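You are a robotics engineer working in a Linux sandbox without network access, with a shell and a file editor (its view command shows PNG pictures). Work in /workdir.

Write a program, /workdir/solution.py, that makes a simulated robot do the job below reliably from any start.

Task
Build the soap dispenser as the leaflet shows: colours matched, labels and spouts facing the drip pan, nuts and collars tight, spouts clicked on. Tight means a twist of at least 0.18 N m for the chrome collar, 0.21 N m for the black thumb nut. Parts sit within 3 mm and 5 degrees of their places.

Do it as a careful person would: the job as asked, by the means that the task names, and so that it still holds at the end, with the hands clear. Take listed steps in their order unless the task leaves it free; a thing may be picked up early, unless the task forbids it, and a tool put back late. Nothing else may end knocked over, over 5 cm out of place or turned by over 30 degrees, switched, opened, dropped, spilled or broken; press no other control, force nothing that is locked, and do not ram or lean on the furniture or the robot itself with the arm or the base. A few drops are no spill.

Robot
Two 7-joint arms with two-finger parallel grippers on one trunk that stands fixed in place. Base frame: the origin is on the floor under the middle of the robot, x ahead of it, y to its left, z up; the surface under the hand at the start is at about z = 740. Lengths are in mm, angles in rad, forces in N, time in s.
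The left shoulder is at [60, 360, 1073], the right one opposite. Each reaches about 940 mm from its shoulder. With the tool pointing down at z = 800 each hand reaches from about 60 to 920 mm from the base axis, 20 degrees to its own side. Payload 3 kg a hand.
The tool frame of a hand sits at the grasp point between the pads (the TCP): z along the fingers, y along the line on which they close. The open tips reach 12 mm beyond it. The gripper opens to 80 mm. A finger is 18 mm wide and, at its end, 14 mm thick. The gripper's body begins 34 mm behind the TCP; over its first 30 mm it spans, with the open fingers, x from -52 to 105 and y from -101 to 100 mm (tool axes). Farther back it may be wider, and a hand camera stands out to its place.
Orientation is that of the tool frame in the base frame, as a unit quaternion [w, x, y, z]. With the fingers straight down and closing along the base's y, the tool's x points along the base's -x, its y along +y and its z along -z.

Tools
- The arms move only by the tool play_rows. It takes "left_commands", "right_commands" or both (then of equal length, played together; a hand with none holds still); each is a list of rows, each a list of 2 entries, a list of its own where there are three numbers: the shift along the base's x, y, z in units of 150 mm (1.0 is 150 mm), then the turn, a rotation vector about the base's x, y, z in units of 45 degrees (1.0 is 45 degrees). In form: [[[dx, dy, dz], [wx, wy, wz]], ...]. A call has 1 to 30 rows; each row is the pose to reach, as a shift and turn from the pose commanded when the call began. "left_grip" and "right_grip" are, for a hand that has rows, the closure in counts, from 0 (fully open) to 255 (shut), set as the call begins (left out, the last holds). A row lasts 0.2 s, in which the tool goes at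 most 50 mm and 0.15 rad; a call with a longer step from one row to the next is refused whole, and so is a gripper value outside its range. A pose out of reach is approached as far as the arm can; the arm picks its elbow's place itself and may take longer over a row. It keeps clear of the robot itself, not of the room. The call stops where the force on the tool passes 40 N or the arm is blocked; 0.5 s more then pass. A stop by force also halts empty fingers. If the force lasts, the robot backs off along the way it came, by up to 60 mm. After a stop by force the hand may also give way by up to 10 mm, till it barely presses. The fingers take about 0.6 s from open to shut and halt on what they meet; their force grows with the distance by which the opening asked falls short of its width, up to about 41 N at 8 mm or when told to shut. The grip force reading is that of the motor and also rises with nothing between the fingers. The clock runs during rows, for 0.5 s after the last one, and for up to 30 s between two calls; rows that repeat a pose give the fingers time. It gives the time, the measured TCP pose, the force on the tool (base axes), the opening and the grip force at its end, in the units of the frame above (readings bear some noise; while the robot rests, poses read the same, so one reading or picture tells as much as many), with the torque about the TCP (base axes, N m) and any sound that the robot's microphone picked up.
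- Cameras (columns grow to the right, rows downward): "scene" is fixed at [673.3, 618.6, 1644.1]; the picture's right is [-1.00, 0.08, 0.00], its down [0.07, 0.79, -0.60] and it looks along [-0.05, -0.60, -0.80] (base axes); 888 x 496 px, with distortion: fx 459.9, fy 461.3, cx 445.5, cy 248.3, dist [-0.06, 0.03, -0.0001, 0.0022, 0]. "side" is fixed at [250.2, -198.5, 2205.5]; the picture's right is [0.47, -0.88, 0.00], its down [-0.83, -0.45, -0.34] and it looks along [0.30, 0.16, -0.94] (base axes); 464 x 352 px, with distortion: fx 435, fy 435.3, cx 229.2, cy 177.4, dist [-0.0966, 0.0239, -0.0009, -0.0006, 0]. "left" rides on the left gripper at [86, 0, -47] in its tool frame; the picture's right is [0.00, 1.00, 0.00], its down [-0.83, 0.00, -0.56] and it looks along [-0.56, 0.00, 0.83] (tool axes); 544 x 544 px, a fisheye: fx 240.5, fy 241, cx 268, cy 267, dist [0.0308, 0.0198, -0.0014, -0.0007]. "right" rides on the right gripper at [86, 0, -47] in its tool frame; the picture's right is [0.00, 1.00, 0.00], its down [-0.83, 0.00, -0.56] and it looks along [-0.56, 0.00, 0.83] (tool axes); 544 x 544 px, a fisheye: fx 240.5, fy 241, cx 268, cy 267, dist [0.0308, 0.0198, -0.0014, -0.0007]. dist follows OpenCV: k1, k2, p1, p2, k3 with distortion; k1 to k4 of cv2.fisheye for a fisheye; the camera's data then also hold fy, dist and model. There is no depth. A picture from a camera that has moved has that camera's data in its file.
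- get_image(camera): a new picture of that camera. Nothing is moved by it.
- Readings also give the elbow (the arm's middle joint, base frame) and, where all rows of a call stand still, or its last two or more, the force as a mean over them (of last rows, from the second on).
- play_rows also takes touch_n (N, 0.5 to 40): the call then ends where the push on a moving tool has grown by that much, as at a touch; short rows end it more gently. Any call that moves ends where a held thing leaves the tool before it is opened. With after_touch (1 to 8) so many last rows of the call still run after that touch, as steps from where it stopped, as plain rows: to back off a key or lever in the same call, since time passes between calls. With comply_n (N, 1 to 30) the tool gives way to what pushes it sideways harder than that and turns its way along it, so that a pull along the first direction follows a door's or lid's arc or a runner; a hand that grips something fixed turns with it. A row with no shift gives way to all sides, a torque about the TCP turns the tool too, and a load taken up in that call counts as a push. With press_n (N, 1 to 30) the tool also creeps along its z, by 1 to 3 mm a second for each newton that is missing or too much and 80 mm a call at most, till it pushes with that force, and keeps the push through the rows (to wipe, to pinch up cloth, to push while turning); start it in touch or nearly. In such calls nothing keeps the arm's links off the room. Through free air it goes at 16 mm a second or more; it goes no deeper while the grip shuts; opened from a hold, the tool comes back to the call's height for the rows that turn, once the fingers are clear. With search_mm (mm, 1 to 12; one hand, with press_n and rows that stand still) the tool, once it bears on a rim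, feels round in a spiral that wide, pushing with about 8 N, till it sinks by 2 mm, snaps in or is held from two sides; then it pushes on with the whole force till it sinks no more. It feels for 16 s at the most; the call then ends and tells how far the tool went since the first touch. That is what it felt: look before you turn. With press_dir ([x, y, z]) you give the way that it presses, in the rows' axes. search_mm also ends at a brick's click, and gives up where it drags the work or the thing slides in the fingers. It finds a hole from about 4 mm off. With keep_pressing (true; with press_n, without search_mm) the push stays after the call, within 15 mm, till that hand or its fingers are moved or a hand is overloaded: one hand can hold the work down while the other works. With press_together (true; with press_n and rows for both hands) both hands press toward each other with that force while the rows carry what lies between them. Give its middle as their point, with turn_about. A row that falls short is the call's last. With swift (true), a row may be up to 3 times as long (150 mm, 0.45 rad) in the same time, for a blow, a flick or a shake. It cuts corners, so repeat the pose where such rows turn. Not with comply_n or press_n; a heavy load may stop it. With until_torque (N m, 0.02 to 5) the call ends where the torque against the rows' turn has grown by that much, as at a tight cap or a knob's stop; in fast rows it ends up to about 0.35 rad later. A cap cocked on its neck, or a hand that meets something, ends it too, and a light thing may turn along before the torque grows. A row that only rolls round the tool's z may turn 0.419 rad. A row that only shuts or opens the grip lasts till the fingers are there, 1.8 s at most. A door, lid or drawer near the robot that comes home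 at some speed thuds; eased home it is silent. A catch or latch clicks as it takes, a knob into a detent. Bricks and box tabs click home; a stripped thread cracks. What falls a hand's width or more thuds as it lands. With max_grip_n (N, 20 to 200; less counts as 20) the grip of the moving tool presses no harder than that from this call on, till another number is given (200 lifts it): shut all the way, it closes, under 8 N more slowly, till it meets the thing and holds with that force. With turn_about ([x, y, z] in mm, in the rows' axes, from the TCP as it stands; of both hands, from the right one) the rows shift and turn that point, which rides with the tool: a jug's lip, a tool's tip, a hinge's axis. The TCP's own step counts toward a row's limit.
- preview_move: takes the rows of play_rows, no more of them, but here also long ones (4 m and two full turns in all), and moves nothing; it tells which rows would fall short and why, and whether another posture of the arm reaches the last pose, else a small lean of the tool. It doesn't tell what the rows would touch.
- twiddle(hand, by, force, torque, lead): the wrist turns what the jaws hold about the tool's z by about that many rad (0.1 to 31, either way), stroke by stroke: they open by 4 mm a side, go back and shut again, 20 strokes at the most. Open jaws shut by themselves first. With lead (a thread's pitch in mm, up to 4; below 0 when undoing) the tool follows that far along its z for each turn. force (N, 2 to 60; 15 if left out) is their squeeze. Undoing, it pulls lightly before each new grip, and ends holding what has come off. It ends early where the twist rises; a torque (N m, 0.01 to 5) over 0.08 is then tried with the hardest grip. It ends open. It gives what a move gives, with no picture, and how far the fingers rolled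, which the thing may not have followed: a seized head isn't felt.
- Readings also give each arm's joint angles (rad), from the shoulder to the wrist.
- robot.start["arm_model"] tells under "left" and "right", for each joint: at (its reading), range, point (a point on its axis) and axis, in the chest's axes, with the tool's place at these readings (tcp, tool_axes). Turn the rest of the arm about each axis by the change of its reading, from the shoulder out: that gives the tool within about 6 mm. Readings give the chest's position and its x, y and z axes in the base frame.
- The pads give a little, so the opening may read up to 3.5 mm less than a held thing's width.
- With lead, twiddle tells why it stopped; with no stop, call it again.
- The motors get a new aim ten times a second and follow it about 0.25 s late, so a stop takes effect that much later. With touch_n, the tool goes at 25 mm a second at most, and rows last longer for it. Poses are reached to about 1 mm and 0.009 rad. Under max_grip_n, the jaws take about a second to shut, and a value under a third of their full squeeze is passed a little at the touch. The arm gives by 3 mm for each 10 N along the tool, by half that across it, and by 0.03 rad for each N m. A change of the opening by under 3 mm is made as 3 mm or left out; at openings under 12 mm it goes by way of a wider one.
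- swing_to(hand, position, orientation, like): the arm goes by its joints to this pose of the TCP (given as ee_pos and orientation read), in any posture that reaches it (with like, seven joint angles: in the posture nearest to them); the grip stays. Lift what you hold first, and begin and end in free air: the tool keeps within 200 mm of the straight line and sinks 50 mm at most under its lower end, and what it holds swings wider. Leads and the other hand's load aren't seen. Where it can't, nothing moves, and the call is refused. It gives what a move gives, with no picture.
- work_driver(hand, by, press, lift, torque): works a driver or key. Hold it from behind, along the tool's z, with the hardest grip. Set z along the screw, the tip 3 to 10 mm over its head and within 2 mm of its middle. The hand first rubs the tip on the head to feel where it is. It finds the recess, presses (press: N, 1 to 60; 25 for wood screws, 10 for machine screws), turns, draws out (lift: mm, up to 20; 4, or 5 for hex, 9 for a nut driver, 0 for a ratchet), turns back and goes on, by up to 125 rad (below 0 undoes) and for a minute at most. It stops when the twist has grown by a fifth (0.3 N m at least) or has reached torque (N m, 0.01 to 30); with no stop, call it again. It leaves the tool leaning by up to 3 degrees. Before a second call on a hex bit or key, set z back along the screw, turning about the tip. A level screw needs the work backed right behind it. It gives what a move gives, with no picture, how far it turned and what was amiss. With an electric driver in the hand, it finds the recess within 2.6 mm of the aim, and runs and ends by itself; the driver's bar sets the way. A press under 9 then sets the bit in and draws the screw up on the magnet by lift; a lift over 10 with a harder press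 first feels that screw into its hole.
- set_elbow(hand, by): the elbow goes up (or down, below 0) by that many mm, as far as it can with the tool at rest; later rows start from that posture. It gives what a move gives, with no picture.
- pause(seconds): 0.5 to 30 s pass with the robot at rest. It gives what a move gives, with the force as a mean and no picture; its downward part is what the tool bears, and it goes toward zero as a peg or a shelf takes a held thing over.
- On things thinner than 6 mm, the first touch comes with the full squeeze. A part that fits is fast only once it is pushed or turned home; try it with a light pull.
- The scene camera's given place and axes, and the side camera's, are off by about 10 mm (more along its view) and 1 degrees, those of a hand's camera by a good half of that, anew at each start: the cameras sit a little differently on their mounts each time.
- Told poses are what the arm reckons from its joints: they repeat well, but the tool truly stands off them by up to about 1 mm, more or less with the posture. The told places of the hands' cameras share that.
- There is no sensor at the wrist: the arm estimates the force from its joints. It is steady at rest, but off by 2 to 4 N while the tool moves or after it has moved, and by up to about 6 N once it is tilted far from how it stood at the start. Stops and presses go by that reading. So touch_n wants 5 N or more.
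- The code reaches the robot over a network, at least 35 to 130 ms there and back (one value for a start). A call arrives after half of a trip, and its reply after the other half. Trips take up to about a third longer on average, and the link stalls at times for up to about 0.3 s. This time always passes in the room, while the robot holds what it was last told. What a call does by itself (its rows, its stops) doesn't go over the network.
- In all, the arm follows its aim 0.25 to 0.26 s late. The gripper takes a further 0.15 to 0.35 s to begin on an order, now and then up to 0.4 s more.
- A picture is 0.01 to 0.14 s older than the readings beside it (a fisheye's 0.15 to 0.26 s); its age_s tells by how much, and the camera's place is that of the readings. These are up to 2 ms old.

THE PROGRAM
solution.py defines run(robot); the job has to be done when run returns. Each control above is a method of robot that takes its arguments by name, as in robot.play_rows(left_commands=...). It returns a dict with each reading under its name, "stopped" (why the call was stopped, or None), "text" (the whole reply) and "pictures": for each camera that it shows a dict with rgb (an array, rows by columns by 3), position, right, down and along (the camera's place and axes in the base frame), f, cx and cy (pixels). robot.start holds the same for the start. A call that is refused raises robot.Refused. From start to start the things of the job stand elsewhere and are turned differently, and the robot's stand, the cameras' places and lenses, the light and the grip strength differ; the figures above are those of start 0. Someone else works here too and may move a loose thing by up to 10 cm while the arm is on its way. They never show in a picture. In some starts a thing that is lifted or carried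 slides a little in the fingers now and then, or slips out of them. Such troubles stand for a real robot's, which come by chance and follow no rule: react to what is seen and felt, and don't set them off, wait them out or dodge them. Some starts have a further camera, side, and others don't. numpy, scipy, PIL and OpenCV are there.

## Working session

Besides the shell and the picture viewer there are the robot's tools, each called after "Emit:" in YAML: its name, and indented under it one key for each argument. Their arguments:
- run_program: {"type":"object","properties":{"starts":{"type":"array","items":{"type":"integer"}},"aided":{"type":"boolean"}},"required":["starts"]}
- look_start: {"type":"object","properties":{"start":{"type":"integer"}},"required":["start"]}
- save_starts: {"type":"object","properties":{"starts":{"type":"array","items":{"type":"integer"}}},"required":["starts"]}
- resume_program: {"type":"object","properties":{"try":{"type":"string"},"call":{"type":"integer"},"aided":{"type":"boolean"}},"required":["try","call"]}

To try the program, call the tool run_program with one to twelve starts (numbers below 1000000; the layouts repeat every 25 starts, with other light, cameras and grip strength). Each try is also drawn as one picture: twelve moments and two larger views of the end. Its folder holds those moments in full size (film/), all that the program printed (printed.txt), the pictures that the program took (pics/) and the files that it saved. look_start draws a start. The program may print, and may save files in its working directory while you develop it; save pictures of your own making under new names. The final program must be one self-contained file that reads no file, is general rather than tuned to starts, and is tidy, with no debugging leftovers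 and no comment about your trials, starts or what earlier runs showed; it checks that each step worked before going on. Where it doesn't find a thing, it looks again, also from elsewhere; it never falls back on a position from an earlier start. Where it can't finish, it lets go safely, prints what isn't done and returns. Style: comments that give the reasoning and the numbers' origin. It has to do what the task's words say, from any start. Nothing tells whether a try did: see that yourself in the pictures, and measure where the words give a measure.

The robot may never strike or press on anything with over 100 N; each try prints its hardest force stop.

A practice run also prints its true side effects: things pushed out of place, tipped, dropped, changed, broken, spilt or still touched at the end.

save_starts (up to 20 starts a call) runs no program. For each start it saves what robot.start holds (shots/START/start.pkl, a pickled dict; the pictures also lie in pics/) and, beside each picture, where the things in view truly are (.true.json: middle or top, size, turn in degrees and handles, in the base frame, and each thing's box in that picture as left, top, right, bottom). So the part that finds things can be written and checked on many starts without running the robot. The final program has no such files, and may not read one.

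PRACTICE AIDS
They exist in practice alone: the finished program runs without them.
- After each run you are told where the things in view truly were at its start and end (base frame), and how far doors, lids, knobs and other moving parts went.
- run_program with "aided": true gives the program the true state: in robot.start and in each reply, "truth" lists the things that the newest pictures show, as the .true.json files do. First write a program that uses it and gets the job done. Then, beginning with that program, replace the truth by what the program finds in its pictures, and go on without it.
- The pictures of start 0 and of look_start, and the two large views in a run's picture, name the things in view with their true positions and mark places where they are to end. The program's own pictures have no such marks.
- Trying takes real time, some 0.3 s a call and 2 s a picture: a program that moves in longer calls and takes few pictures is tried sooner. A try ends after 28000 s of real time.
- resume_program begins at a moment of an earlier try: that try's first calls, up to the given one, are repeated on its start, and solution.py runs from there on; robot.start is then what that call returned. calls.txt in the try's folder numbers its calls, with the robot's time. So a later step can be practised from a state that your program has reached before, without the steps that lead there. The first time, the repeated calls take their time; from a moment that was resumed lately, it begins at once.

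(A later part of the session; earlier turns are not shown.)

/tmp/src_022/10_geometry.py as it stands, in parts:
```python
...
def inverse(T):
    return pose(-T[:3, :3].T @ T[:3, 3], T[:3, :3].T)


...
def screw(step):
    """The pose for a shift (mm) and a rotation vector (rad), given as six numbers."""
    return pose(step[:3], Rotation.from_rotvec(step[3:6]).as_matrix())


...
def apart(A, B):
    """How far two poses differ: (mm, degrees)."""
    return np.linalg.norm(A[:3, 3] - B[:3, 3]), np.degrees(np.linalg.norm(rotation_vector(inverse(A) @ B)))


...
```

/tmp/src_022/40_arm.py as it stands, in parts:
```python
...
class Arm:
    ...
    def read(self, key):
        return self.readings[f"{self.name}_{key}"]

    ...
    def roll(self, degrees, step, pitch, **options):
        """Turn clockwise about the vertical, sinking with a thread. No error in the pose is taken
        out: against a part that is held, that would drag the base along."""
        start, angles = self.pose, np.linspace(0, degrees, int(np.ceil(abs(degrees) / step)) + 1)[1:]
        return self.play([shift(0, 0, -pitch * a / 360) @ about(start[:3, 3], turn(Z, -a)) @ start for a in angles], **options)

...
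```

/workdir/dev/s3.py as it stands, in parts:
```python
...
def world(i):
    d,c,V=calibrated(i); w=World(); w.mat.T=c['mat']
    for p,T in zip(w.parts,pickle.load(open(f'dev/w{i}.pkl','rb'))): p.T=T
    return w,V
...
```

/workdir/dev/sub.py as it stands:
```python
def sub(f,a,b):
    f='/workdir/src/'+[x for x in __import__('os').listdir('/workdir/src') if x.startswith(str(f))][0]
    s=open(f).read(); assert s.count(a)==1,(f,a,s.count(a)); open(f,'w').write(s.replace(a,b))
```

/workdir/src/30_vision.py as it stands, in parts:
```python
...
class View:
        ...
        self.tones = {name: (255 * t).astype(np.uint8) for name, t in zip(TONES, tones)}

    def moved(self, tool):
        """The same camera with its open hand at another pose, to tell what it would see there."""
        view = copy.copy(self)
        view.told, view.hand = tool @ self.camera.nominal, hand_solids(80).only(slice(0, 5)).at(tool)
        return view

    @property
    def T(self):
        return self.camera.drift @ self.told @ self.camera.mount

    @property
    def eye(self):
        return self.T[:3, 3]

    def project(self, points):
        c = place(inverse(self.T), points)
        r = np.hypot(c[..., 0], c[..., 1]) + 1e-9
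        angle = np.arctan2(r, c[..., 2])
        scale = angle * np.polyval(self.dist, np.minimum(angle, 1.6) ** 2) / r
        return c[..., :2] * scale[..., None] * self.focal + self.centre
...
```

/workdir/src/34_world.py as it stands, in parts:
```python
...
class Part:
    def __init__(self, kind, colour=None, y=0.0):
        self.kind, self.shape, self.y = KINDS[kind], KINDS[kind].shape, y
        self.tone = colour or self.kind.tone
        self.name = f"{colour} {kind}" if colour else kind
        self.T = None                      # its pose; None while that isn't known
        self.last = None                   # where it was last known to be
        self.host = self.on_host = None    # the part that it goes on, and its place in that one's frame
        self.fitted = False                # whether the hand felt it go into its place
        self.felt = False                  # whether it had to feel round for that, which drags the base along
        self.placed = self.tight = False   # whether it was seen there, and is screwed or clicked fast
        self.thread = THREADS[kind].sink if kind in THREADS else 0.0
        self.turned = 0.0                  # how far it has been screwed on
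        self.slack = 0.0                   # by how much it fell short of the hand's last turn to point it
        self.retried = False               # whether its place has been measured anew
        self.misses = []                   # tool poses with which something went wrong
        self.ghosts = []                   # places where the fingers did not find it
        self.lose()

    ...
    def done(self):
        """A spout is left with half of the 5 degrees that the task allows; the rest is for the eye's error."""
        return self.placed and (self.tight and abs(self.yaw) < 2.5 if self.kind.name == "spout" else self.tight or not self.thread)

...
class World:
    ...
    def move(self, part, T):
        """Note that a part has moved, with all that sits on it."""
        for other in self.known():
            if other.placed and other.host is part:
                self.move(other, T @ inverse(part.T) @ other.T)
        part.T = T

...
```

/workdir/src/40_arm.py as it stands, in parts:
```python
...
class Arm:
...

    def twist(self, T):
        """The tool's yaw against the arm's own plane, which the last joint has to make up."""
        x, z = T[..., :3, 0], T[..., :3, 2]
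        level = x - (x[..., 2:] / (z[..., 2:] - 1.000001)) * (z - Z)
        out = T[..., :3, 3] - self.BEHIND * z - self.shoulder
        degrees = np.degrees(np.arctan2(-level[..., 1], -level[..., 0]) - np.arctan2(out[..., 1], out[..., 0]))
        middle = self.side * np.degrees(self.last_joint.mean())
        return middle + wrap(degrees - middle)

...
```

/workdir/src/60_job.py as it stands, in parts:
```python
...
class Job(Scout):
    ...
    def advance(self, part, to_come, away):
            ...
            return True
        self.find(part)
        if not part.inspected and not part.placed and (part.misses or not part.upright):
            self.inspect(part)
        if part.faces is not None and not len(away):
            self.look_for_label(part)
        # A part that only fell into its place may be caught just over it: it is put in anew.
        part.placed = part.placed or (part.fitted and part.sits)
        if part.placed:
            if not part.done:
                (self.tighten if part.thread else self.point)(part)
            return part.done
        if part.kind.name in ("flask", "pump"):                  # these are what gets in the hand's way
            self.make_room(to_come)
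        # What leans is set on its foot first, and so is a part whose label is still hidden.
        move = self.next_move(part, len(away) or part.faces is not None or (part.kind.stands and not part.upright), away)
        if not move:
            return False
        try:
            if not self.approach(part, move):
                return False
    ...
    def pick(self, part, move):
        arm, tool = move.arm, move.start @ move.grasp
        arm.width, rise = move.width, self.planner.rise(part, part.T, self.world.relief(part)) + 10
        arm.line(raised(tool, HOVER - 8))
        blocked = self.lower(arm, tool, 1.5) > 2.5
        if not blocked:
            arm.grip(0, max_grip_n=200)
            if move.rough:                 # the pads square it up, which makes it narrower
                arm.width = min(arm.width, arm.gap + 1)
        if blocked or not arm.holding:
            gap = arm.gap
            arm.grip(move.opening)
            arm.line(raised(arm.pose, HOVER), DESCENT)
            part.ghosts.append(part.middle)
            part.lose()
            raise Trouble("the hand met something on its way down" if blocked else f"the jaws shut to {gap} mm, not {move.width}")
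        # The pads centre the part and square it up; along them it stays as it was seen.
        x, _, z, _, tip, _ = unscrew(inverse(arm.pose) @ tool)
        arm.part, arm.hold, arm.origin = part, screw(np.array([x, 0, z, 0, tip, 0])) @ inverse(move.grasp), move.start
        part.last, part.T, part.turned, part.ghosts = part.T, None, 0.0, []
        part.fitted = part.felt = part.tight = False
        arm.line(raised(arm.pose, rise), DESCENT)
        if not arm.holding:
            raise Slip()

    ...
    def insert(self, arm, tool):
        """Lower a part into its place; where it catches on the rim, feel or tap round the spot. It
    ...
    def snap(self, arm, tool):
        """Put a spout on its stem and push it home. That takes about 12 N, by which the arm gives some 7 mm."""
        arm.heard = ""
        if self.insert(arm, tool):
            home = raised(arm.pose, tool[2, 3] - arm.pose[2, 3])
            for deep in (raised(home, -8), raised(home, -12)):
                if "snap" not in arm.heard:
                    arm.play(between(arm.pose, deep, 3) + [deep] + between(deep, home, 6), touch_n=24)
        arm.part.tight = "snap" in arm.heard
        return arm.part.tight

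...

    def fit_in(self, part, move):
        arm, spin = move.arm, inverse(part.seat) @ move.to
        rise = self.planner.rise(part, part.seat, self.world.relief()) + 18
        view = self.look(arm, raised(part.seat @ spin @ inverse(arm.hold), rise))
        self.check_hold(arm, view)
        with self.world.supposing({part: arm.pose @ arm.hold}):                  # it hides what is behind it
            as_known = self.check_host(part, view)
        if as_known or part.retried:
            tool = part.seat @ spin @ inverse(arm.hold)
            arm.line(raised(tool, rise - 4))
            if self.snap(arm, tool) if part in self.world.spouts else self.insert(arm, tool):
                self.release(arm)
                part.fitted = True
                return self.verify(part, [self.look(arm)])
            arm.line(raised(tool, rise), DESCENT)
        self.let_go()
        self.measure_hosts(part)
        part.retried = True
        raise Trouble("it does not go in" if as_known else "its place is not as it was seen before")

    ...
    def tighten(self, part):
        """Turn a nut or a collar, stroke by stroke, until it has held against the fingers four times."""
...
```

```bash
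cd /workdir && cat src/50_plan.py
```

```text
# --------------------------------------------------------------------------------------------
# Planning: which hand takes a part how, and where it is set down on the way if need be.
# --------------------------------------------------------------------------------------------

HOVER = 65.0                 # over a grasp by this much, the hand's camera has the part in its middle
DESCENT = 20.0               # mm a row: in the 0.25 s that a stop takes, the arm's give then adds under 50 N


def grip(point, below, width, headings, most, spare=(16, 10), cost=0.0, rest=0, fine=90, inward=9, aside=(0,), rolls=(0,)):
    """A family of grips on a part that rests in the given way.

    The pads meet at the point (in the part's frame) and reach no more than `below` under it. They
    close along y turned by a heading, and the tool leans about that line by up to `most`. The
    jaws open by `spare` more than the width. Only leans up to `fine` may fit the part into place.
    To get a part out of a corner, the pads may also stand aside (mm) or close askew (degrees).
    """
    return types.SimpleNamespace(**locals())


ALONG_X, ALONG_Y = (90, 270), (0, 180)
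ACROSS_ARM = (0, 20, 160, 180, 200, 340)
ASKEW = (40, 140, 220, 320)                # a pad then pushes the spout's arm round by some degrees
CORNER = dict(cost=2, fine=-1, aside=(0, -6, 6), rolls=(0, -12, 12))
GRIPS = {
    # The pan's wall is pinched: beside the tile slots there is no room for a finger outside it.
    "pan": [grip((-22, y, 10), 4, 2.5, ALONG_X, 42, (14,), abs(y) / 25) for y in (0, -35, 35)]
           + [grip((0, y, 9), 6, 47, ALONG_X, 42, cost=2, fine=-1) for y in (0, -35, 35)]
           + [grip((0, -93.5, 9.5), 4.5, 2.5, ALONG_Y, 42, (14,), 3, fine=-1)],
    # By its tab, with the finger tips over the rim of the pan that it goes into; or across its width.
    "grid": [grip((0, 0, 16), 4, 4, ALONG_X, 42, (12,))]
            + [grip((0, y, 5), below, 39, ALONG_X, 42, (12, 8), 2 + abs(y) / 30 + (below < 3), fine=-1)
               for y in (0, -25, 25, -50, 50, -75, 75) for below in (4, 1.5)],
    # By its ends, with the tips clear of the pocket's lip behind its slot. Pinched by its faces, it
    # would lean over between the pads.
    "tile": [grip((-2, 0, 22), 6, 44, ALONG_Y, 42, (12, 8)), grip((0, 0, 6), 6, 44, ALONG_Y, 56, (12, 8), rest=3, fine=-1),
             *(grip((0, 0, z), 1.5, 44, ALONG_Y, 56, (12, 8), 1, rest) for rest in (1, 2) for z in (21, 25))],
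    "flask": [grip((0, 0, 102), 9, 24, range(0, 360, 15), 63, (20, 12), 0.5, fine=42),
              grip((0, 0, 79), 8, 48, range(0, 360, 90), 49),
              *(grip((0, 0, z), 9, 48, range(0, 360, 90), 126, cost=1, fine=56) for z in (64, 35)),
              grip((0, 0, 45), 9, 48, range(0, 360, 90), 126, (10,), 2, fine=-1, aside=(-8, 8))],
    # Where it lies at the start, only fingers in its holes can lean far enough to reach it.
    "bar": [grip((0, y, 3), 2.7, 42, ALONG_X, 21, (14, 10), abs(y) / 18) for y in (0, -36, 36)]
           + [grip((0, -36, 2.5), below, 46, ALONG_Y, 28, (12,), 3, fine=-1) for below in (2.1, 5.5)],
    "nut": [grip((0, 0, 10), 7, 27, (0,), 49, fine=21), grip((0, 0, 10), 7, 27, ALONG_X, 42, rest=1, fine=-1),
            grip((0, 0, 10), 5, 27, (0,), 42, rest=2, fine=-1)],
    "pump": [grip((0, 0, 20), 7.5, 8, (0,), 42, (16,)), grip((0, 0, 24), 7, 8, ALONG_X, 49, (16,), 2, 1)],
    "collar": [grip((0, 0, 11), 6, 34, (0,), 49, fine=21), grip((0, 0, 9), 7, 34, ALONG_X, 49, rest=1, fine=-1),
               grip((0, 0, 7), 6, 34, (0,), 49, rest=2, fine=-1)],
    # One that lies on its side is taken from the tip of its arm to its back, to turn it about that
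    # arm, or by its ends, to bring it to where there is room for that.
    "spout": [grip((0, 0, 14), 7, 23.5, ACROSS_ARM, 42, fine=28), grip((0, 0, 14), 7, 23.5, ASKEW, 42, cost=1, fine=-1)]
             + [grip((-22.9, y, 15), below, 69.3, ALONG_X, 49, (10.7,), rest=rest, fine=-1, inward=5.5)
                for rest, y, below in ((1, -4.8, 3.2), (2, 4.8, 3.2), (3, 0, 7))]
             + [grip((0, 0, 11.5), below, 23, ALONG_Y, 21, cost=cost, rest=rest, fine=-1)
                for rest in (1, 2, 3) for below, cost in ((8, 0), (2, 1))]
             + [grip((0, 0, 18), 5, 23.5, ACROSS_ARM + ASKEW, 56, (9,), **CORNER),
                grip((-22.9, 0, 15), 8, 69.3, ALONG_X, 56, (10.7,), inward=5.5, **CORNER),
                *(grip((x, 0, 17), 4, 7.6, ALONG_Y, 56, (9,), **CORNER) for x in (-30, -48))]}


class Grasps:
    """All ways to hold a kind of part: tool poses in the part's frame, and what goes with each."""

    def __init__(self, kind):
        rows, skin = [], kind.shape.solids.skin(2 if kind.radius < 45 else 3)
        for g in GRIPS[kind.name]:
            rest, shut = kind.rests[g.rest], hand_solids(g.width + 4)
            near = skin[np.linalg.norm(skin - g.point, axis=1) < 120]
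            for towards, lean, aside in itertools.product(g.headings, range(-g.most, g.most + 1, 7), g.aside):
                R = turn(Y, lean) @ DOWN
                side = 1 if lean >= 0 else -1
                # From the finger's lowest corner the point lies up and, unless the finger stands
                # on that corner, inward.
                inward = -g.inward * side * np.cos(np.radians(2 * lean))
                to_point = place(R, (-9 * side, 0, 12.25)) + g.below * Z + (inward + aside) * X
                if abs(lean) > 90:
                    to_point = 3 * R[:3, 2] + aside * X
                at_point = inverse(rest) @ shift(place(rest, g.point)) @ turn(Z, towards)
                local = place(inverse(at_point @ shift(-to_point) @ R), near)
                if shut.only(slice(0, 4)).distance(local).min() > 0.2 and shut.only(slice(4, 8)).distance(local).min() > 2.5:
                    rows += [(at_point @ turn(X, roll) @ shift(-to_point) @ R, g.width, g.width + spare,
                              g.cost + (spare != g.spare[0]) + abs(aside) / 4 + abs(roll) / 5, abs(lean) <= g.fine)
                             for spare, roll in itertools.product(g.spare, g.rolls)]
        self.T, self.width, self.opening, self.cost, self.fine = map(np.array, zip(*rows))
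        n = kind.fold or 24
        self.spins = np.array([turn(Z, 360 * k / n) for k in range(n)])


class RoughGrasps:
    """Ways to hold a part just as it lies: the finger tips anywhere beside it, at any yaw and lean."""

    def __init__(self, part, relief):
        skin = place(part.T, np.random.default_rng(0).permutation(part.kind.skin)[:900])
        corners, rows = np.array([(x, y, 12.25) for x in (-9, 9) for y in (-19, -5, 5, 19)]), []
        for yaw, lean, roll in itertools.product(range(0, 180, 15), range(-56, 57, 14), range(-24, 25, 12)):
            R = turn(Z, yaw) @ turn(X, roll) @ turn(Y, lean) @ DOWN
            # In the tool's axes: its places with the fingers' lowest edge 1 mm over points of the skin.
            at = (skin[:60] + Z) @ R[:3, :3] - (-9 * np.sign(lean), 0, 12.25)
            x, y, z = (skin @ R[:3, :3] - at[:, None]).transpose(2, 0, 1)
            # The part's width within the pads' middle, within their edge, and some way beyond that.
            zones = [(np.abs(x) < half) & (z > back) & (z < tip) for half, back, tip in ((6, -5, 10), (9, -7, 12.25), (13, -36, 16))]
            low, high = np.where(zones, y, 1e3).min(2), np.where(zones, y, -1e3).max(2)
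            inner, width, outer = high - low
            # Sides that part by under 6 mm over those 7 mm are within 23 degrees of the pads.
            for k in np.flatnonzero((inner > 2) & (outer - inner < 6) & (width < 68) & ~((z < -30) & (np.abs(x) < 26)).any(1)):
                T = R @ shift(at[k] + Y * (low + high)[1, k] / 2)
                tips = place(T, corners + np.sign(corners) * Y * width[k] / 2)
                if (tips[:, 2] > relief.at(tips, 2)).all():
                    cost = np.linalg.norm(np.cross(part.middle - T[:3, 3], R[:3, 1])) / 15 + (outer - inner)[k] / 2
                    rows += [(inverse(part.T) @ T @ turn(Z, spin), width[k], cost) for spin in (0, 180)]
        self.T, self.width, self.cost = map(np.array, zip(*rows or [(np.eye(4), 0, np.inf)]))
        self.opening = self.width + 10


class Planner:
    STAGE = 6.0              # a setting down costs as much as leaning the tool by 60 degrees more

    def __init__(self, world, arms):
        self.world, self.arms, self.grasps = world, arms, {}
        hand = hand_solids(0)
        parts = [hand.only([k]).skin(spacing) for k, spacing in enumerate((4.6, 7, 4.6, 7, 11.5, 11.5, 23, 11.5))]
        self.points = np.concatenate(parts)
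        self.fingers = sum(len(p) for p in parts[:4])
        # As the jaws open, a finger's inner face marks where it was and its outer face where it gets to.
        y = self.points[:, 1]
        self.side = np.concatenate([np.full(len(p), s) for p, s in zip(parts, (1, 1, -1, -1, 0, 0, 0, 0))])
        self.outer = np.clip(np.abs(y) / 14.5, 0, 1)
        self.ball = np.array([leaning(a, b) for a in range(0, 91, 18) for b in range(0, 360, 360 // (1 + a // 5))])

    def hand_points(self, arm, tools, width, opening):
        """Points on the hand, the wrist and the forearm's end for each tool pose; the fingers' come first."""
        local = np.repeat(self.points[None], len(tools), 0)
        width, opening = np.reshape(width, (-1, 1)), np.reshape(opening, (-1, 1))
        local[..., 1] += self.side * (width + self.outer * (opening - width)) / 2
        wrist = arm.posture(tools)[2][:, None]
        forearm = wrist + 120 * unit(arm.shoulder - wrist)
        return np.concatenate([local @ tools[:, :3, :3].transpose(0, 2, 1) + tools[:, None, :3, 3],
                               wrist + 72 * self.ball, forearm + 62 * self.ball], 1)

    def cost(self, arm, tools, width, opening, rise, relief):
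        """How awkward it is to bring the hand straight down to each tool pose; infinite if it can't be done."""
        cost = np.full(len(tools), np.inf)
        k = np.flatnonzero(arm.reaches(tools) & arm.reaches(raised(tools, rise)) & (tools[:, 2, 2] < -0.45))
        for k in np.array_split(k, len(k) // 200 + 1):
            points = self.hand_points(arm, tools[k], *(np.broadcast_to(w, len(tools))[k] for w in (width, opening)))
            fingers, body = points[:, :self.fingers], points[:, self.fingers:]
            clear = [(p[..., 2] - relief.at(p, margin)).min(1, initial=1e3) > over
                     for p, margin, over in ((fingers, 2, 0.1), (body, 4, 3), (fingers, 6, 0.1), (body, 12, 8))]
            length, degrees, _ = arm.posture(tools[k])
            awkward = (np.degrees(np.arccos(np.clip(-tools[k, 2, 2], -1, 1))) / 10 + 1.5 * ~clear[2] + 1.0 * ~clear[3]
                       + np.maximum(1 - length / 15, 0) + np.maximum(1.5 - degrees / 20, 0) + np.abs(arm.twist(tools[k])) / 300)
            cost[k] = np.where(clear[0] & clear[1], awkward, np.inf)
        return cost

    def ways(self, grasps, poses, rise, relief, wanted=True, letting_go=False):
        """For a part at any of the poses (pose, grasp, 4, 4): the least cost by arm and grasp, and
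        the pose that has it."""
        poses = np.broadcast_to(poses, (len(poses), len(grasps.T), 4, 4))
        opening = np.minimum(grasps.opening, grasps.width + 12) if letting_go else grasps.opening
        cost = np.full((len(self.arms), *poses.shape[:2]), np.inf)
        for a, arm in enumerate(self.arms):
            g = np.flatnonzero(np.broadcast_to(wanted, (len(self.arms), len(grasps.T)))[a])
            if len(g):
                tools = (poses[:, g] @ grasps.T[g]).reshape(-1, 4, 4)
                widths = (np.tile(w[g], len(poses)) for w in (grasps.width, opening))
                cost[a][:, g] = self.cost(arm, tools, *widths, rise, relief).reshape(len(poses), -1)
        return cost.min(1) + grasps.cost, poses[cost.argmin(1), np.arange(len(grasps.T))]

    @staticmethod
    def rise(part, T, relief):
        """How far a part has to come up from this pose to be free of what is round it."""
        skin = place(T, part.kind.skin)
        return max((relief.at(skin, 4) - skin[:, 2]).max(), 5)

    def spots(self, part, rest, relief, away):
        """Free places on the mat for a part that rests so, where both hands get at it best, each
        with a cost for being cramped or near the points in `away`. What can't stand goes into a holder."""
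        if rest[2, 2] > 0.9 and not part.kind.stands:
            return [(T @ turn(Z, yaw), 0) for T in self.world.holders(part) for yaw in (0, 180)
                    if not len(away) or np.linalg.norm(place(T, part.kind.middle) - part.middle) > 25]
        mat = self.world.mat.T
        room = Relief(Solids(), distance_to(np.abs(relief.z - mat[2, 3]) > 0.5))
        centres = place(mat, np.stack(np.meshgrid(np.arange(-145, 60, 8.0), np.arange(-370, 371, 16.0), [0.0]), -1).reshape(-1, 3))
        # The hand's body reaches about 100 mm to each side of what it takes.
        near = np.maximum(150 - np.linalg.norm(centres[:, None, :2] - np.reshape(away, (-1, 3))[:, :2], axis=2).min(1, initial=150), 0)
        farther_arm = np.max([np.linalg.norm((centres - arm.shoulder)[:, :2], axis=1) for arm in self.arms], axis=0)
        rest = shift(-place(rest, part.kind.middle) * [1, 1, 0]) @ rest
        outline = place(rest, part.kind.skin[::len(part.kind.skin) // 120 + 1])
        yaws = np.arange(0, 360 if rest[2, 2] ** 2 < 0.99 else 360 / part.kind.fold if part.kind.fold else 1, 30)
        found = []
        for yaw in yaws + heading(mat[:3, 0]):
            free = room.at(centres[:, None] + place(turn(Z, yaw), outline)).min(1)
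            merit = np.where(free > 5 + part.kind.radius / 25, 3 * np.minimum(free, 30) - np.maximum(farther_arm, 740) - 10 * near, -np.inf)
            for _ in range(3 if len(yaws) > 6 else 6):
                k = merit.argmax()
                if merit[k] > -np.inf:
                    found.append((shift(centres[k]) @ turn(Z, yaw) @ rest, max(1.5 - free[k] / 14, 0) + near[k] / 10))
                merit[np.linalg.norm(centres - centres[k], axis=1) < 70] = -np.inf
        return found

    @staticmethod
    def tipped(kind, grasps, T, degrees):
        """The part at a pose, tipped about each grasp's closing line and standing on its edge. To lay
        it down, that line is also made level, or the lower finger would reach the mat first."""
        R, closing = np.zeros((len(grasps.T), 4, 4)) + np.eye(4), grasps.T[:, :3, 1]
        levelling = np.cross(T[2, :3], closing) * (closing @ T[2, :3])[:, None] * (abs(T[2, 2]) < 0.5)
        R[:, :3, :3] = (Rotation.from_rotvec(levelling) * Rotation.from_rotvec(closing * np.radians(degrees))).as_matrix()
        poses = T @ shift(kind.middle) @ R @ shift(-kind.middle)
        skin = kind.skin[::len(kind.skin) // 300 + 1]
        poses[:, 2, 3] = place(T, skin)[:, 2].min() - (poses[:, 2, :3] @ skin.T).min(1)
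        return poses

    def take(self, part, relief, rough=False):
        """The grasps of a part's kind, and their costs and the part's pose for taking it where it is."""
        if part.kind not in self.grasps:
            self.grasps[part.kind] = Grasps(part.kind)
        grasps, rise = RoughGrasps(part, relief) if rough else self.grasps[part.kind], max(self.rise(part, part.T, relief) + 20, HOVER)
        # A round part that lies is given the turn about its axis that its grips were made for.
        T = part.T if part.kind.fold else part.T @ turn(Z, heading(part.T[2]) - 90)
        cost, start = self.ways(grasps, part.T[None, None] if rough else (T @ grasps.spins)[:, None], rise, relief)
        for tool in part.misses:
            cost += 4 * (np.abs(start @ grasps.T - tool)[..., :3, :3].max((-1, -2)) < 0.3)
        return grasps, cost, start

    def cheapest(self, grasps, cost, start, to, final):
        """The move with the least cost of those given by arm and grasp, or None."""
        a, g = np.unravel_index(cost.argmin(), cost.shape)
        if np.isinf(cost[a, g]):
            return None
        return types.SimpleNamespace(arm=self.arms[a], start=start[a, g], to=to[a, g], final=final[a, g], cost=cost[a, g], grasp=grasps.T[g],
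                                     width=grasps.width[g], opening=grasps.opening[g], rough=isinstance(grasps, RoughGrasps))

    def plan(self, part, goal, aside=False, away=()):
        """The next move that brings a part towards its goal, or None. With `aside`, it is to be
        set down on the mat in any case."""
        kind, relief = part.kind, self.world.relief(part)
        grasps, take, start = self.take(part, relief)
        if not np.isfinite(take).any():
            return None
        fit_in, to = self.ways(grasps, (goal @ grasps.spins)[:, None], self.rise(part, goal, relief) + 20, relief, grasps.fine, True)
        set_down, down_at = np.full(take.shape, np.inf), to.copy()
        direct = np.inf if aside else fit_in
        # Costs are worked out backwards from the goal: by way of one place on the mat, and failing
        # that by way of more. A part let go of on its edge, tipped by up to 24 degrees, falls onto its foot.
        upright, plain = kind.rests[:1], grasps.cost < 2
        now = kind.nearest_rest(part.T)
        lying = [now] + [rest for rest in kind.unheld if rest[2, 2] < 0.75 and not np.allclose(rest, now)]
        further = [(lying, plain), ([now], False)] if part.T[2, 2] < -0.75 else [(lying if part.T[2, 2] < 0.75 else upright, False)]
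        for rests, more in ((upright, False), (upright, plain), *further):
            if (take + direct).min() < self.STAGE + 2 or np.isfinite(take + set_down).any():
                break
            onward = np.minimum(fit_in, set_down)
            stages = [(crowded + self.STAGE + (self.ways(grasps, (T @ grasps.spins)[:, None], HOVER, relief, np.isfinite(onward))[0]
                                               + onward).min(), T) for rest in rests for T, crowded in self.spots(part, rest, relief, away)]
            for value, T in sorted(stages, key=lambda stage: stage[0])[:30]:
                turned_over = part.T[2, :3] @ T[2, :3] < 0.75 and kind.fold or part.T[2, 2] < 0.75 <= T[2, 2]
                for tip in (0, -12, 12, -24, 24) if turned_over and (kind.stands or T[2, 2] < 0.75) else (0,):
                    if np.isfinite(value):
                        poses = np.array([self.tipped(kind, grasps, S, tip) for S in T @ grasps.spins])
                        cost, at = self.ways(grasps, poses, HOVER, relief, np.isfinite(take) | more, True)
                        cost += value + abs(tip) / 8
                        better = cost < set_down
                        set_down[better], down_at[better] = cost[better], at[better]
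        final = direct <= set_down
        return self.cheapest(grasps, take + np.minimum(direct, set_down), start, np.where(final[..., None, None], to, down_at), final)

    def extricate(self, part, away):
        """A move that only gets a part out of a tight spot and into the open, leaning as it does. Or None."""
        relief = self.world.relief(part)
        grasps, take, start = self.take(part, relief, rough=True)
        spots = sorted(self.spots(part, part.kind.resting(pose(axes=part.T[:3, :3])), relief, [part.middle, *away]), key=lambda spot: spot[1])
        if not spots:
            return None
        # A finger may reach under the part's lowest point; it is then let go of from a little higher.
        poses = np.array([raised(T, up) for T, _ in spots[:12] for up in (0, 8, 16)])[:, None]
        set_down, to = self.ways(grasps, poses, HOVER, relief, take < np.sort(take, None)[:100][-1] + 0.01, True)
        return self.cheapest(grasps, take + set_down, start, to, np.zeros(take.shape, bool))

    def push(self, arm, part):
        """Tool poses to begin and end a push on a small part with the tube of the pump in hand,
        which reaches where the hand's body has no room. Or None. It goes towards the nearest place
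        that is 70 mm from all that is tall, and no farther from the robot than the base."""
        world, pump, skin = self.world, arm.part.kind.skin, place(part.T, part.kind.skin)
        with_it, without, floor = world.relief(), world.relief(part), skin[:, 2].min()
        cramped = distance_to(without.z > floor + 45) < 70
        cramped[int(world.base.T[0, 3]) - Relief.LOW[0]:] = True
        to_go = Relief(Solids(), distance_to(~cramped))
        foot = skin[skin[:, 2] < floor + 8]
        # The tube's end stays 5 mm over the ground: pushed that low, the part slides and doesn't tip.
        centre = np.r_[foot[:, :2].mean(0), floor + 5 - pump[:, 2].min()]
        clear = lambda points, relief, margin=2: (points[..., 2] > relief.at(points, margin)).all()
        pushes = []
        for way in (leaning(90, towards) for towards in range(0, 360, 6)):
            start, steps = centre - 17.5 * way, np.linspace(0, 32, 9)[:, None, None] * way
            if clear(pump + start, with_it) and clear(pump + start + steps, without) and clear(foot + 2 * Z + steps, without, -1):
                pushes.append((to_go.at(centre + 30 * way), start, start + 35 * way))
        holds = np.array([turn(Z, spin) @ inverse(arm.hold) for spin in range(0, 360, 15)])
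        for _, *ends in sorted(pushes, key=lambda push: push[0]):
            cost = sum(self.cost(arm, shift(end) @ holds, arm.width, arm.width, 45, with_it) for end in ends)
            if np.isfinite(cost).any():
                return [shift(end) @ holds[cost.argmin()] for end in ends]
        return None

    def route(self, arm, B, load=None, lowest=0.0):
        """Rows to a tool pose: straight up, across at the lowest height that clears everything by
        15 mm, and straight down. The load is points in the tool's frame."""
        A, relief = arm.pose, self.world.relief()
        tops = [raised(T, max(lowest - T[2, 3], 0)) for T in (A, B)]
        for _ in range(6):
            tops = [arm.drawn_in(T) for T in tops]
            across = arm.sweep(*tops)
            fine = np.array([tops[0]] + [T for a, b in zip([tops[0]] + across, across) for T in between(a, b, 14, 4)])
            points = self.hand_points(arm, fine, arm.gap, 80 if load is None else arm.gap)
            if load is not None:
                points = np.concatenate([points, load @ fine[:, :3, :3].transpose(0, 2, 1) + fine[:, None, :3, 3]], 1)
            lack = (relief.at(points, 12) + 15 - points[..., 2]).max(1)
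            if lack.max() < 1:
                break
            level = (fine[:, 2, 3] + lack)[lack > 0].max()
            tops = [raised(T, max(level - T[2, 3], 0)) for T in tops]
        if load is not None:
            # A load rises only where it has to, by a slope that ends a good row early: if it slips,
            # it has less far to fall.
            need, k = np.maximum(fine[:, 2, 3] + lack, lowest), np.arange(len(fine))
            need = (need - 14 * np.maximum(np.abs(k[:, None] - k) - 4, 0)).max(1)
            need[0], need[-1] = max(need[0], A[2, 3]), max(need[-1], B[2, 3])
            need = np.minimum(np.maximum.accumulate(need), np.maximum.accumulate(need[::-1])[::-1])
            fine = [arm.drawn_in(raised(T, min(z - T[2, 3], 0))) for T, z in zip(fine, need)]
            tops, across = [fine[0], fine[-1]], arm.pace(fine)
        # A row is repeated at each corner, or the arm would cut it.
        up = between(A, tops[0]) + tops[:1] if apart(A, tops[0])[0] > 2 else []
        down = tops[1:] + between(tops[1], B, DESCENT) if apart(B, tops[1])[0] > 0.01 else []
        return up + across + down
```

```bash
cd /workdir && cat > /tmp/e1.py <<'EOF'
import sys; sys.path.insert(0,'dev')
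from sub import sub
sub(34, '''        self.slack = 0.0                   # by how much it fell short of the hand's last turn to point it
''', '')
sub(34, '''        """A spout is left with half of the 5 degrees that the task allows; the rest is for the eye's error."""
        return self.placed and (self.tight and abs(self.yaw) < 2.5 if''', '''        """A spout is left with 3 of the 5 degrees that the task allows; the rest is for the eye's error."""
        return self.placed and (self.tight and abs(self.yaw) < 3 if''')
sub(60, '''        if part.placed:
            if not part.done:
                (self.tighten if part.thread else self.point)(part)
            return part.done
''', '''        if part.placed and part.thread and not part.tight:
            self.tighten(part)
        if part.done:
            return True
        if part.placed:                    # a spout that came loose or points askew is put on anew
            part.placed = part.fitted = False
''')
sub(60, '''        arm.part, arm.hold, arm.origin = part, screw(np.array([x, 0, z, 0, tip, 0])) @ inverse(move.grasp), move.start
''', '''        arm.part, arm.hold, arm.origin = part, screw(np.array([x, 0, z, 0, tip, 0])) @ inverse(move.grasp), move.start
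        if part in self.world.spouts and apart(move.start, part.seat)[0] < 5:
            arm.roll(12, 6, -90)           # a twist as it rises by 3 mm undoes its click; a pull could lift the base
''')
sub(60, '''                if "snap" not in arm.heard:
''', '''                if not arm.clicked:
''')
s = open('src/60_job.py').read()
a, b = s.index('        arm.part.tight = "snap" in arm.heard'), s.index('    def fit_in')
s = s[:a] + '        return arm.clicked\n\n' + s[b:]
open('src/60_job.py','w').write(s)
sub(60, '''                part.fitted = True
                return''', '''                part.fitted, part.tight = True, part in self.world.spouts and arm.clicked
                return''')
sub(40, '''    def twist(self, T):''', '''    @property
    def clicked(self):
        """Whether a part was heard to click on, and not to come off again."""
        return self.heard.rfind("snap") > self.heard.rfind("pop")

    def twist(self, T):''')
EOF
python /tmp/e1.py && cat src/30_vision.py src/32_search.py
```

```text
# --------------------------------------------------------------------------------------------
# Seeing: pictures of the hand cameras, and fitting models to the edges in them.
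# --------------------------------------------------------------------------------------------

# Hue (degrees), how far from it still counts, and the least saturation.
HUES = {"teal": (178, 24, 0.16), "orange": (28, 13, 0.36), "green": (128, 27, 0.22), "purple": (272, 35, 0.2)}
TONES = [*HUES, "black"]


def sample(image, uv):
    uv = np.asarray(uv, np.float32)
    return cv2.remap(image, uv[..., 0], uv[..., 1], cv2.INTER_LINEAR)


class Camera:
    """What is learnt about a hand's camera: how it sits on its mount, how far its arm stands off
    the told poses, and its colour cast."""

    def __init__(self):
        self.nominal, self.mount, self.drift, self.whites = None, np.eye(4), np.eye(4), []

    def balance(self, rgb):
        """Scale the colours so that the table, the largest pale thing in view, is a neutral 180."""
        pixels = rgb[::6, ::6].reshape(-1, 3).astype(np.float32)
        pale = pixels[pixels.min(1) > np.percentile(pixels.min(1), 88)]
        if len(self.whites) < 9:                                 # close-ups show too little table
            self.whites.append(np.median(pale, axis=0))
        return rgb * (180 / np.median(self.whites, axis=0)).astype(np.float32)


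class View:
    """One picture of a fisheye camera."""

    def __init__(self, picture, camera, tool, gap):
        # The camera is rigid with the tool, so its place follows from the tool's: the fingers and
        # what they hold then always stand at the same place in the picture.
        if camera.nominal is None:
            axes = Rotation.from_matrix(np.transpose([picture[k] for k in ("right", "down", "along")]))
            camera.nominal = inverse(tool) @ pose(picture["position"], axes.as_matrix())
        self.told, self.camera = tool @ camera.nominal, camera
        self.focal, self.centre = np.array([picture["f"], picture["fy"]]), np.array([picture["cx"], picture["cy"]])
        self.dist = [*picture["dist"][::-1], 1]
        self.tool, self.hand = tool, hand_solids(gap).only(slice(0, 5)).at(tool)
        self.image = cv2.GaussianBlur(camera.balance(picture["rgb"]), (0, 0), 0.6)
        # Most of a picture is smooth, so the median step between pixels is the grain.
        middle = self.image[100:300, 100:440]
        self.grain = max(float(np.median(np.linalg.norm(np.diff(middle, axis=0), axis=-1))), 1.5)
        hue, saturation, value = cv2.split(cv2.cvtColor(cv2.GaussianBlur(self.image, (0, 0), 0.8), cv2.COLOR_RGB2HSV))
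        tones = [np.clip((spread - np.abs(wrap(hue - middle))) / 8 + 0.5, 0, 1)
                 * np.clip((saturation - least) / 0.1 + 0.5, 0, 1) * np.clip(value / 15 - 1, 0, 1)
                 for middle, spread, least in HUES.values()]
        tones.append(np.clip((85 - value) / 25, 0, 1) * np.clip((0.35 - saturation) / 0.1, 0, 1))
        self.tones = {name: (255 * t).astype(np.uint8) for name, t in zip(TONES, tones)}

    def moved(self, tool):
        """The same camera with its open hand at another pose, to tell what it would see there."""
        view = copy.copy(self)
        view.told, view.hand = tool @ self.camera.nominal, hand_solids(80).only(slice(0, 5)).at(tool)
        return view

    @property
    def T(self):
        return self.camera.drift @ self.told @ self.camera.mount

    @property
    def eye(self):
        return self.T[:3, 3]

    def project(self, points):
        c = place(inverse(self.T), points)
        r = np.hypot(c[..., 0], c[..., 1]) + 1e-9
        angle = np.arctan2(r, c[..., 2])
        scale = angle * np.polyval(self.dist, np.minimum(angle, 1.6) ** 2) / r
        return c[..., :2] * scale[..., None] * self.focal + self.centre

    def rays(self, uv):
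        """Sight lines in the camera's own axes."""
        q = (uv - self.centre) / self.focal
        angle = bent = np.linalg.norm(q, axis=-1, keepdims=True) + 1e-12
        for _ in range(6):
            angle = bent / np.polyval(self.dist, angle ** 2)
        return np.concatenate([q * np.sin(angle) / bent, np.cos(angle)], -1)

    def sees(self, points, margin=1.5):
        """Which points lie inside the picture's circle and are not behind the hand."""
        uv = self.project(points)
        size = np.array(self.image.shape[1::-1])
        inside = (np.linalg.norm(uv - self.centre, axis=-1) < 1.18 * self.focal[0]) & ((uv > 5) & (uv < size - 6)).all(-1)
        inside[inside] = ~self.hand.hide(points[inside], self.eye, margin)
        return inside

    def contour(self, shape, T, others):
        """The shape's visible edge points, with their pixels, directions there and outward normals.
        The other solids may hide it; None says that nothing does, not even the hand."""
        points, tangent, outward, outline, _ = shape.contour(T, self.eye)
        keep = np.ones(len(points), bool)
        if others is not None:
            keep = self.sees(points)
            keep[keep] = ~(shape.solids.at(T) + others).hide(points[keep], self.eye)
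        points, uv = points[keep], self.project(points[keep])
        along = self.project(points + 0.3 * tangent[keep]) - uv
        # An edge seen end on has many points in few pixels: they count for less.
        weight = np.minimum(np.linalg.norm(along, axis=1) / 0.3, 1)
        along = unit(along)
        across = np.stack([-along[:, 1], along[:, 0]], 1)
        across[((self.project(points + 0.3 * outward[keep]) - uv) * across).sum(1) < 0] *= -1
        return points, uv, along, across, outline[keep], weight

    def match(self, shape, T, others, reach, tone=None):
        """Look across each model edge for an edge in the picture, within reach (pixels).

        Returns the model points, the planes through the eye and the edges found (as normals in
        the camera's axes), and weights. With a tone, only edges where that tone ends count.
        """
        points, uv, along, across, outline, weight = self.contour(shape, T, others)
        if not len(points):
            return points, points, weight
        steps = np.arange(-reach - 1, reach + 1.01, 0.5)
        image = self.image if tone is None else self.tones[tone]
        profile = sum(sample(image, uv[:, None] + across[:, None] * steps[:, None] + k * along[:, None])
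                      .astype(np.float32) for k in (-1.5, 0, 1.5)) / 3
        fall = profile[:, :-2] - profile[:, 2:]
        slope = np.linalg.norm(fall, axis=-1) / self.grain if tone is None else fall * outline[:, None] / 8
        peak = (slope[:, 1:-1] >= slope[:, 2:]) & (slope[:, 1:-1] > slope[:, :-2]) & (slope[:, 1:-1] > 1.5)
        merit = peak * np.clip(slope[:, 1:-1], 0, 16) ** 0.7 * np.exp(-0.5 * (steps[2:-2] / (0.6 * reach)) ** 2)
        i = np.flatnonzero(peak.any(1))
        j = merit[i].argmax(1) + 1
        before, at, after = slope[i, j - 1], slope[i, j], slope[i, j + 1]
        found = uv[i] + across[i] * (steps[j + 1] + 0.25 * (before - after) / (before - 2 * at + after - 1e-6))[:, None]
        planes = unit(np.cross(self.rays(found), self.rays(found + 0.5 * along[i])))
        return points[i], planes, weight[i] * np.minimum(at / 6, 1)

    def residuals(self, points, planes):
        """Pixels between model points and the edges found, and how these change with a small
        screw motion of the points in the base frame, and of the camera in its own."""
        local = place(inverse(self.T), points)
        normal = planes * self.focal[0] / np.linalg.norm(local, axis=1, keepdims=True)
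        world = normal @ self.T[:3, :3].T
        return (local * normal).sum(1), np.hstack([world, np.cross(points, world)]), -np.hstack([normal, np.cross(local, normal)])

    def evidence(self, shape, T, others, tone=None):
        """How well the picture bears the shape out: (sum of agreement, sum of weights).

        An edge that runs the model's way counts up to +1, one across it -1, so that clutter gives 0.
        """
        points, uv, along, across, outline, weight = self.contour(shape, T, others)
        if not len(points):
            return 0.0, 0.0
        spots = uv[:, None] + across[:, None] * np.array([-0.6, 0, 0.6])[:, None]
        a, b = (((sample(self.image, spots + 0.7 * d[:, None]) - sample(self.image, spots - 0.7 * d[:, None])) ** 2)
                .sum(-1).mean(-1) for d in (across, along))
        agreement = (a - b) / (a + b + (4 * self.grain) ** 2)
        if tone:
            inside = sample(self.tones[tone], uv[:, None] + across[:, None] * np.array([-2.5, -1.2, 2.0])[:, None]) / 255
            agreement *= np.where(outline, inside[:, :2].max(1), inside.max(1))
        weight = weight * (200 / np.linalg.norm(points - self.eye, axis=1)) ** 2
        return float(agreement @ weight), float(weight.sum())


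def robust_step(residual, slopes, weight, prior, offset, scale):
    """The step that best removes the residuals, with outliers set aside and a prior held to."""
    step = np.zeros(len(offset))
    for _ in range(5):
        w = weight / (1 + ((residual + slopes @ step) / scale) ** 2) ** 2
        step = -np.linalg.solve(slopes.T @ (slopes * w[:, None]) + prior, slopes.T @ (w * residual) + prior @ offset)
    return step


def lever(frame):
    """Turns a small screw motion in the frame's axes, about its origin, into one in the base frame."""
    R, p = frame[:3, :3], frame[:3, 3]
    return np.block([[R, np.cross(p, R.T).T], [np.zeros((3, 3)), R]])


def stiffness(doubt):
    """The prior for doubts given in mm and degrees."""
    return np.diag(1 / np.r_[doubt[:3], np.radians(doubt[3:])] ** 2)


def fit(shape, T, views, others, doubt, frame=None, reaches=(5, 4, 3, 2, 1.5), tone=None):
    """Refine a pose. The doubt in it is given along and about the axes of the frame."""
    frame = shift(T[:3, 3]) if frame is None else frame
    moved = np.eye(4)
    for reach in reaches:
        now = frame @ moved @ inverse(frame) @ T
        rows = []
        for view in views:
            points, planes, weight = view.match(shape, now, others, reach, tone)
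            residual, slopes, _ = view.residuals(points, planes)
            rows.append((residual, slopes @ lever(frame), weight))
        moved = screw(robust_step(*map(np.concatenate, zip(*rows)), stiffness(doubt), unscrew(moved), 0.3 * reach)) @ moved
    return frame @ moved @ inverse(frame) @ T


def calibrate(views, things, others, reaches, tone=None, mounts=True):
    """Fit the cameras' mounts and the arms' drifts together with the places of things that lie flat."""
    cameras = list({view.camera: None for view in views})
    n, m = len(things), len(cameras)
    # The task puts a hand's camera about 6 mm and half a degree off, and the tool 1 mm.
    doubts = ([(50, 50, 1e-3, 1e-3, 1e-3, 20)] * n + [(3, 3, 3, 0.3, 0.3, 0.3)] * m
              + [(0.3, 0.3, 0.3, 0.02, 0.02, 0.02)] * m)
    prior = np.diag(np.concatenate([np.diag(stiffness(d)) for d in doubts]))
    middle = shift(things[0].T[:3, 3])
    for reach in reaches:
        rows = []
        for (k, thing), view in itertools.product(enumerate(things), views):
            points, planes, weight = view.match(thing.shape, thing.T, others(thing), reach, tone)
            residual, by_motion, by_mount = view.residuals(points, planes)
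            slopes, c = np.zeros((len(points), n + 2 * m, 6)), cameras.index(view.camera)
            slopes[:, k] = by_motion @ lever(shift(thing.T[:3, 3]))
            slopes[:, n + c], slopes[:, n + m + c] = by_mount * mounts, -by_motion @ lever(middle)
            rows.append((residual, slopes.reshape(-1, 6 * len(doubts)), weight))
        so_far = ([np.zeros(6)] * n + [unscrew(c.mount) * mounts for c in cameras]
                  + [unscrew(inverse(middle) @ c.drift @ middle) for c in cameras])
        steps = robust_step(*map(np.concatenate, zip(*rows)), prior, np.concatenate(so_far), 0.3 * reach)
        steps = [screw(step) for step in steps.reshape(-1, 6)]
        for thing, step in zip(things, steps):
            thing.T = about(thing.T[:3, 3], step) @ thing.T
        for c, camera in enumerate(cameras):
            camera.mount = camera.mount @ steps[n + c]
            camera.drift = about(middle[:3, 3], steps[n + m + c]) @ camera.drift


def centre_on_pads(camera, views):
    """Correct a camera's place by its view of the pads, which the arm's own errors don't touch."""
    shifts = []
    for view in views:
        if view.camera is camera:
            tool = camera.drift @ view.tool
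            seen = fit(pads_shape(), tool, [view], None, (3, 3, 3, 1e-3, 1e-3, 1e-3), reaches=(8, 6, 4, 3, 2))
            shifts.append((tool - seen)[:3, 3] @ view.T[:3, :3])
    camera.mount = camera.mount @ shift(np.median(shifts, axis=0))


def distance_to(cells):
    """For each cell of a map, how far the nearest of the marked cells is."""
    return cv2.distanceTransform((~cells).astype(np.uint8), cv2.DIST_L2, 5)


class Relief:
    """The height of the topmost solid over each square millimetre of the table."""

    LOW, SIZE = np.array([380, -900]), np.array([800, 1700])

    def __init__(self, solids, under=None):
        self.z = np.zeros(self.SIZE, np.float32) if under is None else under.copy()
        for k, (frame, half) in enumerate(zip(solids.frames, solids.halves)):
            span = np.abs(frame[:2, :3]) @ half + 1
            x, y = (np.arange(*np.clip([int(c - s - low), int(c + s - low) + 2], 0, size))
                    for c, s, low, size in zip(frame[:2, 3], span, self.LOW, self.SIZE))
            if len(x) and len(y):
                cells = self.z[x[0]:x[-1] + 1, y[0]:y[-1] + 1]
                tops = np.stack(np.meshgrid(x + self.LOW[0], y + self.LOW[1], [2000.0], indexing="ij"), -1).reshape(-1, 3)
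                enter, leave = solids.only([k]).cut(tops, tops - 2000 * Z, 0)
                np.maximum(cells, np.where(enter < leave, 2000 * (1 - enter), 0).reshape(cells.shape), out=cells)
        self.widened = {0: self.z}

    def at(self, points, margin=0):
        """The greatest height within the margin of each point; for a margin below 0, the least."""
        if margin not in self.widened:
            disc = cv2.getStructuringElement(cv2.MORPH_ELLIPSE, (2 * abs(margin) + 1,) * 2)
            self.widened[margin] = (cv2.dilate if margin > 0 else cv2.erode)(self.z, disc)
        x, y = (np.clip(points[..., k] - self.LOW[k] + 0.5, 0, self.SIZE[k] - 1).astype(np.int32) for k in (0, 1))
        return self.widened[margin][x, y]


class Layers:
    """The views laid onto surfaces at given heights over the ground, to find things by their top view.

    An edge that truly lies at such a height falls on the same cells in all views, and others don't.
    A cell holds the edge's strength and its doubled direction as a complex number.
    """

    STEP = 2.0

    def __init__(self, views, low, high, ground):
        self.views, self.low, self.levels = views, np.array(low, float), {}
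        self.cells = np.stack(np.meshgrid(*(np.arange(a, b, self.STEP) for a, b in zip(low, high)), [0.0], indexing="ij"), -1)[:, :, 0]
        self.cells[..., 2] = ground(self.cells)
        z = self.cells[..., 2].astype(np.float32)
        self.even = cv2.morphologyEx(z, cv2.MORPH_GRADIENT, np.ones((3, 3))) < 3

    def level(self, height, tone):
        if height not in self.levels:
            size = self.cells.shape[:2]
            edges, tones, total = np.zeros(size, np.complex64), np.zeros((len(TONES), *size), np.float32), np.zeros(size, np.float32)
            for view in self.views:
                first, last = (np.clip((view.eye[:2] + d - self.low) / self.STEP, 0, size).astype(int) for d in ((-480, -380), (480, 380)))
                if (last - first).min() < 8:
                    continue
                window = np.s_[first[0]:last[0], first[1]:last[1]]
                points = self.cells[window] + height * Z
                few = points[2::4, 2::4]
                distance = np.linalg.norm(view.eye - few, axis=-1)
                weight = view.sees(few.reshape(-1, 3), 4).reshape(distance.shape) * (200 * np.maximum(view.eye[2] - few[..., 2], 0) / distance ** 2) ** 2
                weight = cv2.resize(weight.astype(np.float32), points.shape[1::-1])
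                uv = view.project(points).astype(np.float32)
                image = sample(view.image, uv)
                gx, gy = cv2.Sobel(image, -1, 0, 1, scale=0.25), cv2.Sobel(image, -1, 1, 0, scale=0.25)
                xx, yy, xy = (cv2.transform(a * b, np.ones((1, 3))) for a, b in ((gx, gx), (gy, gy), (gx, gy)))
                edges[window] += weight * (xx - yy + 2j * xy) / (xx + yy + (8 * view.grain) ** 2)
                for k, name in enumerate(TONES):
                    tones[k][window] += weight * sample(view.tones[name], uv)
                total[window] += weight
            total += 0.1
            self.levels[height] = edges * self.even / total, (tones / total).astype(np.uint8)
        edges, tones = self.levels[height]
        if tone:
            edges = edges * cv2.dilate(tones[TONES.index(tone)], np.ones((5, 5))) / np.float32(255)
        return [cv2.GaussianBlur(np.ascontiguousarray(c), (0, 0), 0.6) for c in (edges.real, edges.imag)]

    def find(self, shape, rest, yaws, tone, count, allowed=True):
        """The best places for a shape that rests so, as (score, pose), best first."""
        eye = np.array([3.0, 2.0, 1e4])
        points, tangent, *_ = shape.contour(rest, eye)
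        keep = (np.abs(tangent[:, 2]) < 0.5) & ~shape.solids.at(rest).hide(points, eye)
        every = max(1, keep.sum() // 50)
        points, tangent = points[keep][::every], tangent[keep][::every]
        middle = (points.min(0) + points.max(0)) / 2 * [1, 1, 0]
        # Heights are put in steps of 4 mm, and only the five commonest are used.
        heights = 4 * np.round(points[:, 2] / 4)
        values, counts = np.unique(heights, return_counts=True)
        values = values[np.argsort(-counts)[:5]]
        heights = values[np.abs(heights[:, None] - values).argmin(1)]
        pad = int(np.linalg.norm((points - middle)[:, :2], axis=1).max() / self.STEP) + 2
        maps = {h: [np.pad(c, pad) for c in self.level(h, tone)] for h in values}
        n, m = self.even.shape
        best, best_yaw = np.zeros((n, m), np.float32), np.zeros((n, m), np.float32)
        for yaw in yaws:
            score = np.zeros((n, m), np.float32)
            cells = np.round(place(turn(Z, yaw), points - middle)[:, :2] / self.STEP).astype(int) + pad
            for (i, j), angle, h in zip(cells, 2 * (np.arctan2(tangent[:, 1], tangent[:, 0]) + np.radians(yaw)), heights):
                for layer, factor in zip(maps[h], (-np.cos(angle), -np.sin(angle))):
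                    cv2.scaleAdd(layer[i:i + n, j:j + m], factor / len(cells), score, score)
            best_yaw[score > best] = yaw
            np.maximum(best, score, out=best)
        peaks = np.argwhere((best == cv2.dilate(best, np.ones((9, 9)))) & (best > 0.04) & allowed)
        peaks = peaks[np.argsort(-best[tuple(peaks.T)])[:count]]
        floor = ndimage.median_filter(self.cells[..., 2], 3)
        return [(float(best[i, j]), shift(*self.cells[i, j, :2], floor[i, j]) @ turn(Z, best_yaw[i, j]) @ shift(-middle) @ rest)
                for i, j in peaks]


def triangulate(views):
    """Points of print and other texture that two of the views both show."""
    sift, points = cv2.SIFT_create(contrastThreshold=0.02), [np.zeros((0, 3))]
    found = [(view, *sift.detectAndCompute(np.clip(view.image.mean(-1), 0, 255).astype(np.uint8), None)) for view in views]
    for (a, spots_a, marks_a), (b, spots_b, marks_b) in itertools.combinations(found, 2):
        pairs = [m for m, second in cv2.BFMatcher().knnMatch(marks_a, marks_b, 2) if m.distance < 0.8 * second.distance]
        ray_a = a.rays(np.reshape([spots_a[m.queryIdx].pt for m in pairs], (-1, 2))) @ a.T[:3, :3].T
        ray_b = b.rays(np.reshape([spots_b[m.trainIdx].pt for m in pairs], (-1, 2))) @ b.T[:3, :3].T
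        normal, between_eyes = np.cross(ray_a, ray_b), b.eye - a.eye
        sine = np.linalg.norm(normal, axis=1) + 1e-9
        depth = (np.cross(between_eyes, ray_b) * normal).sum(1) / sine ** 2
        # Sight lines have to meet, at a fair angle, and beyond the fingers.
        good = (np.abs(normal @ between_eyes) < 1.5 * sine) & (sine > 0.14) & (depth > 130)
        points.append(a.eye + (ray_a * depth[:, None])[good])
    return np.concatenate(points)
```

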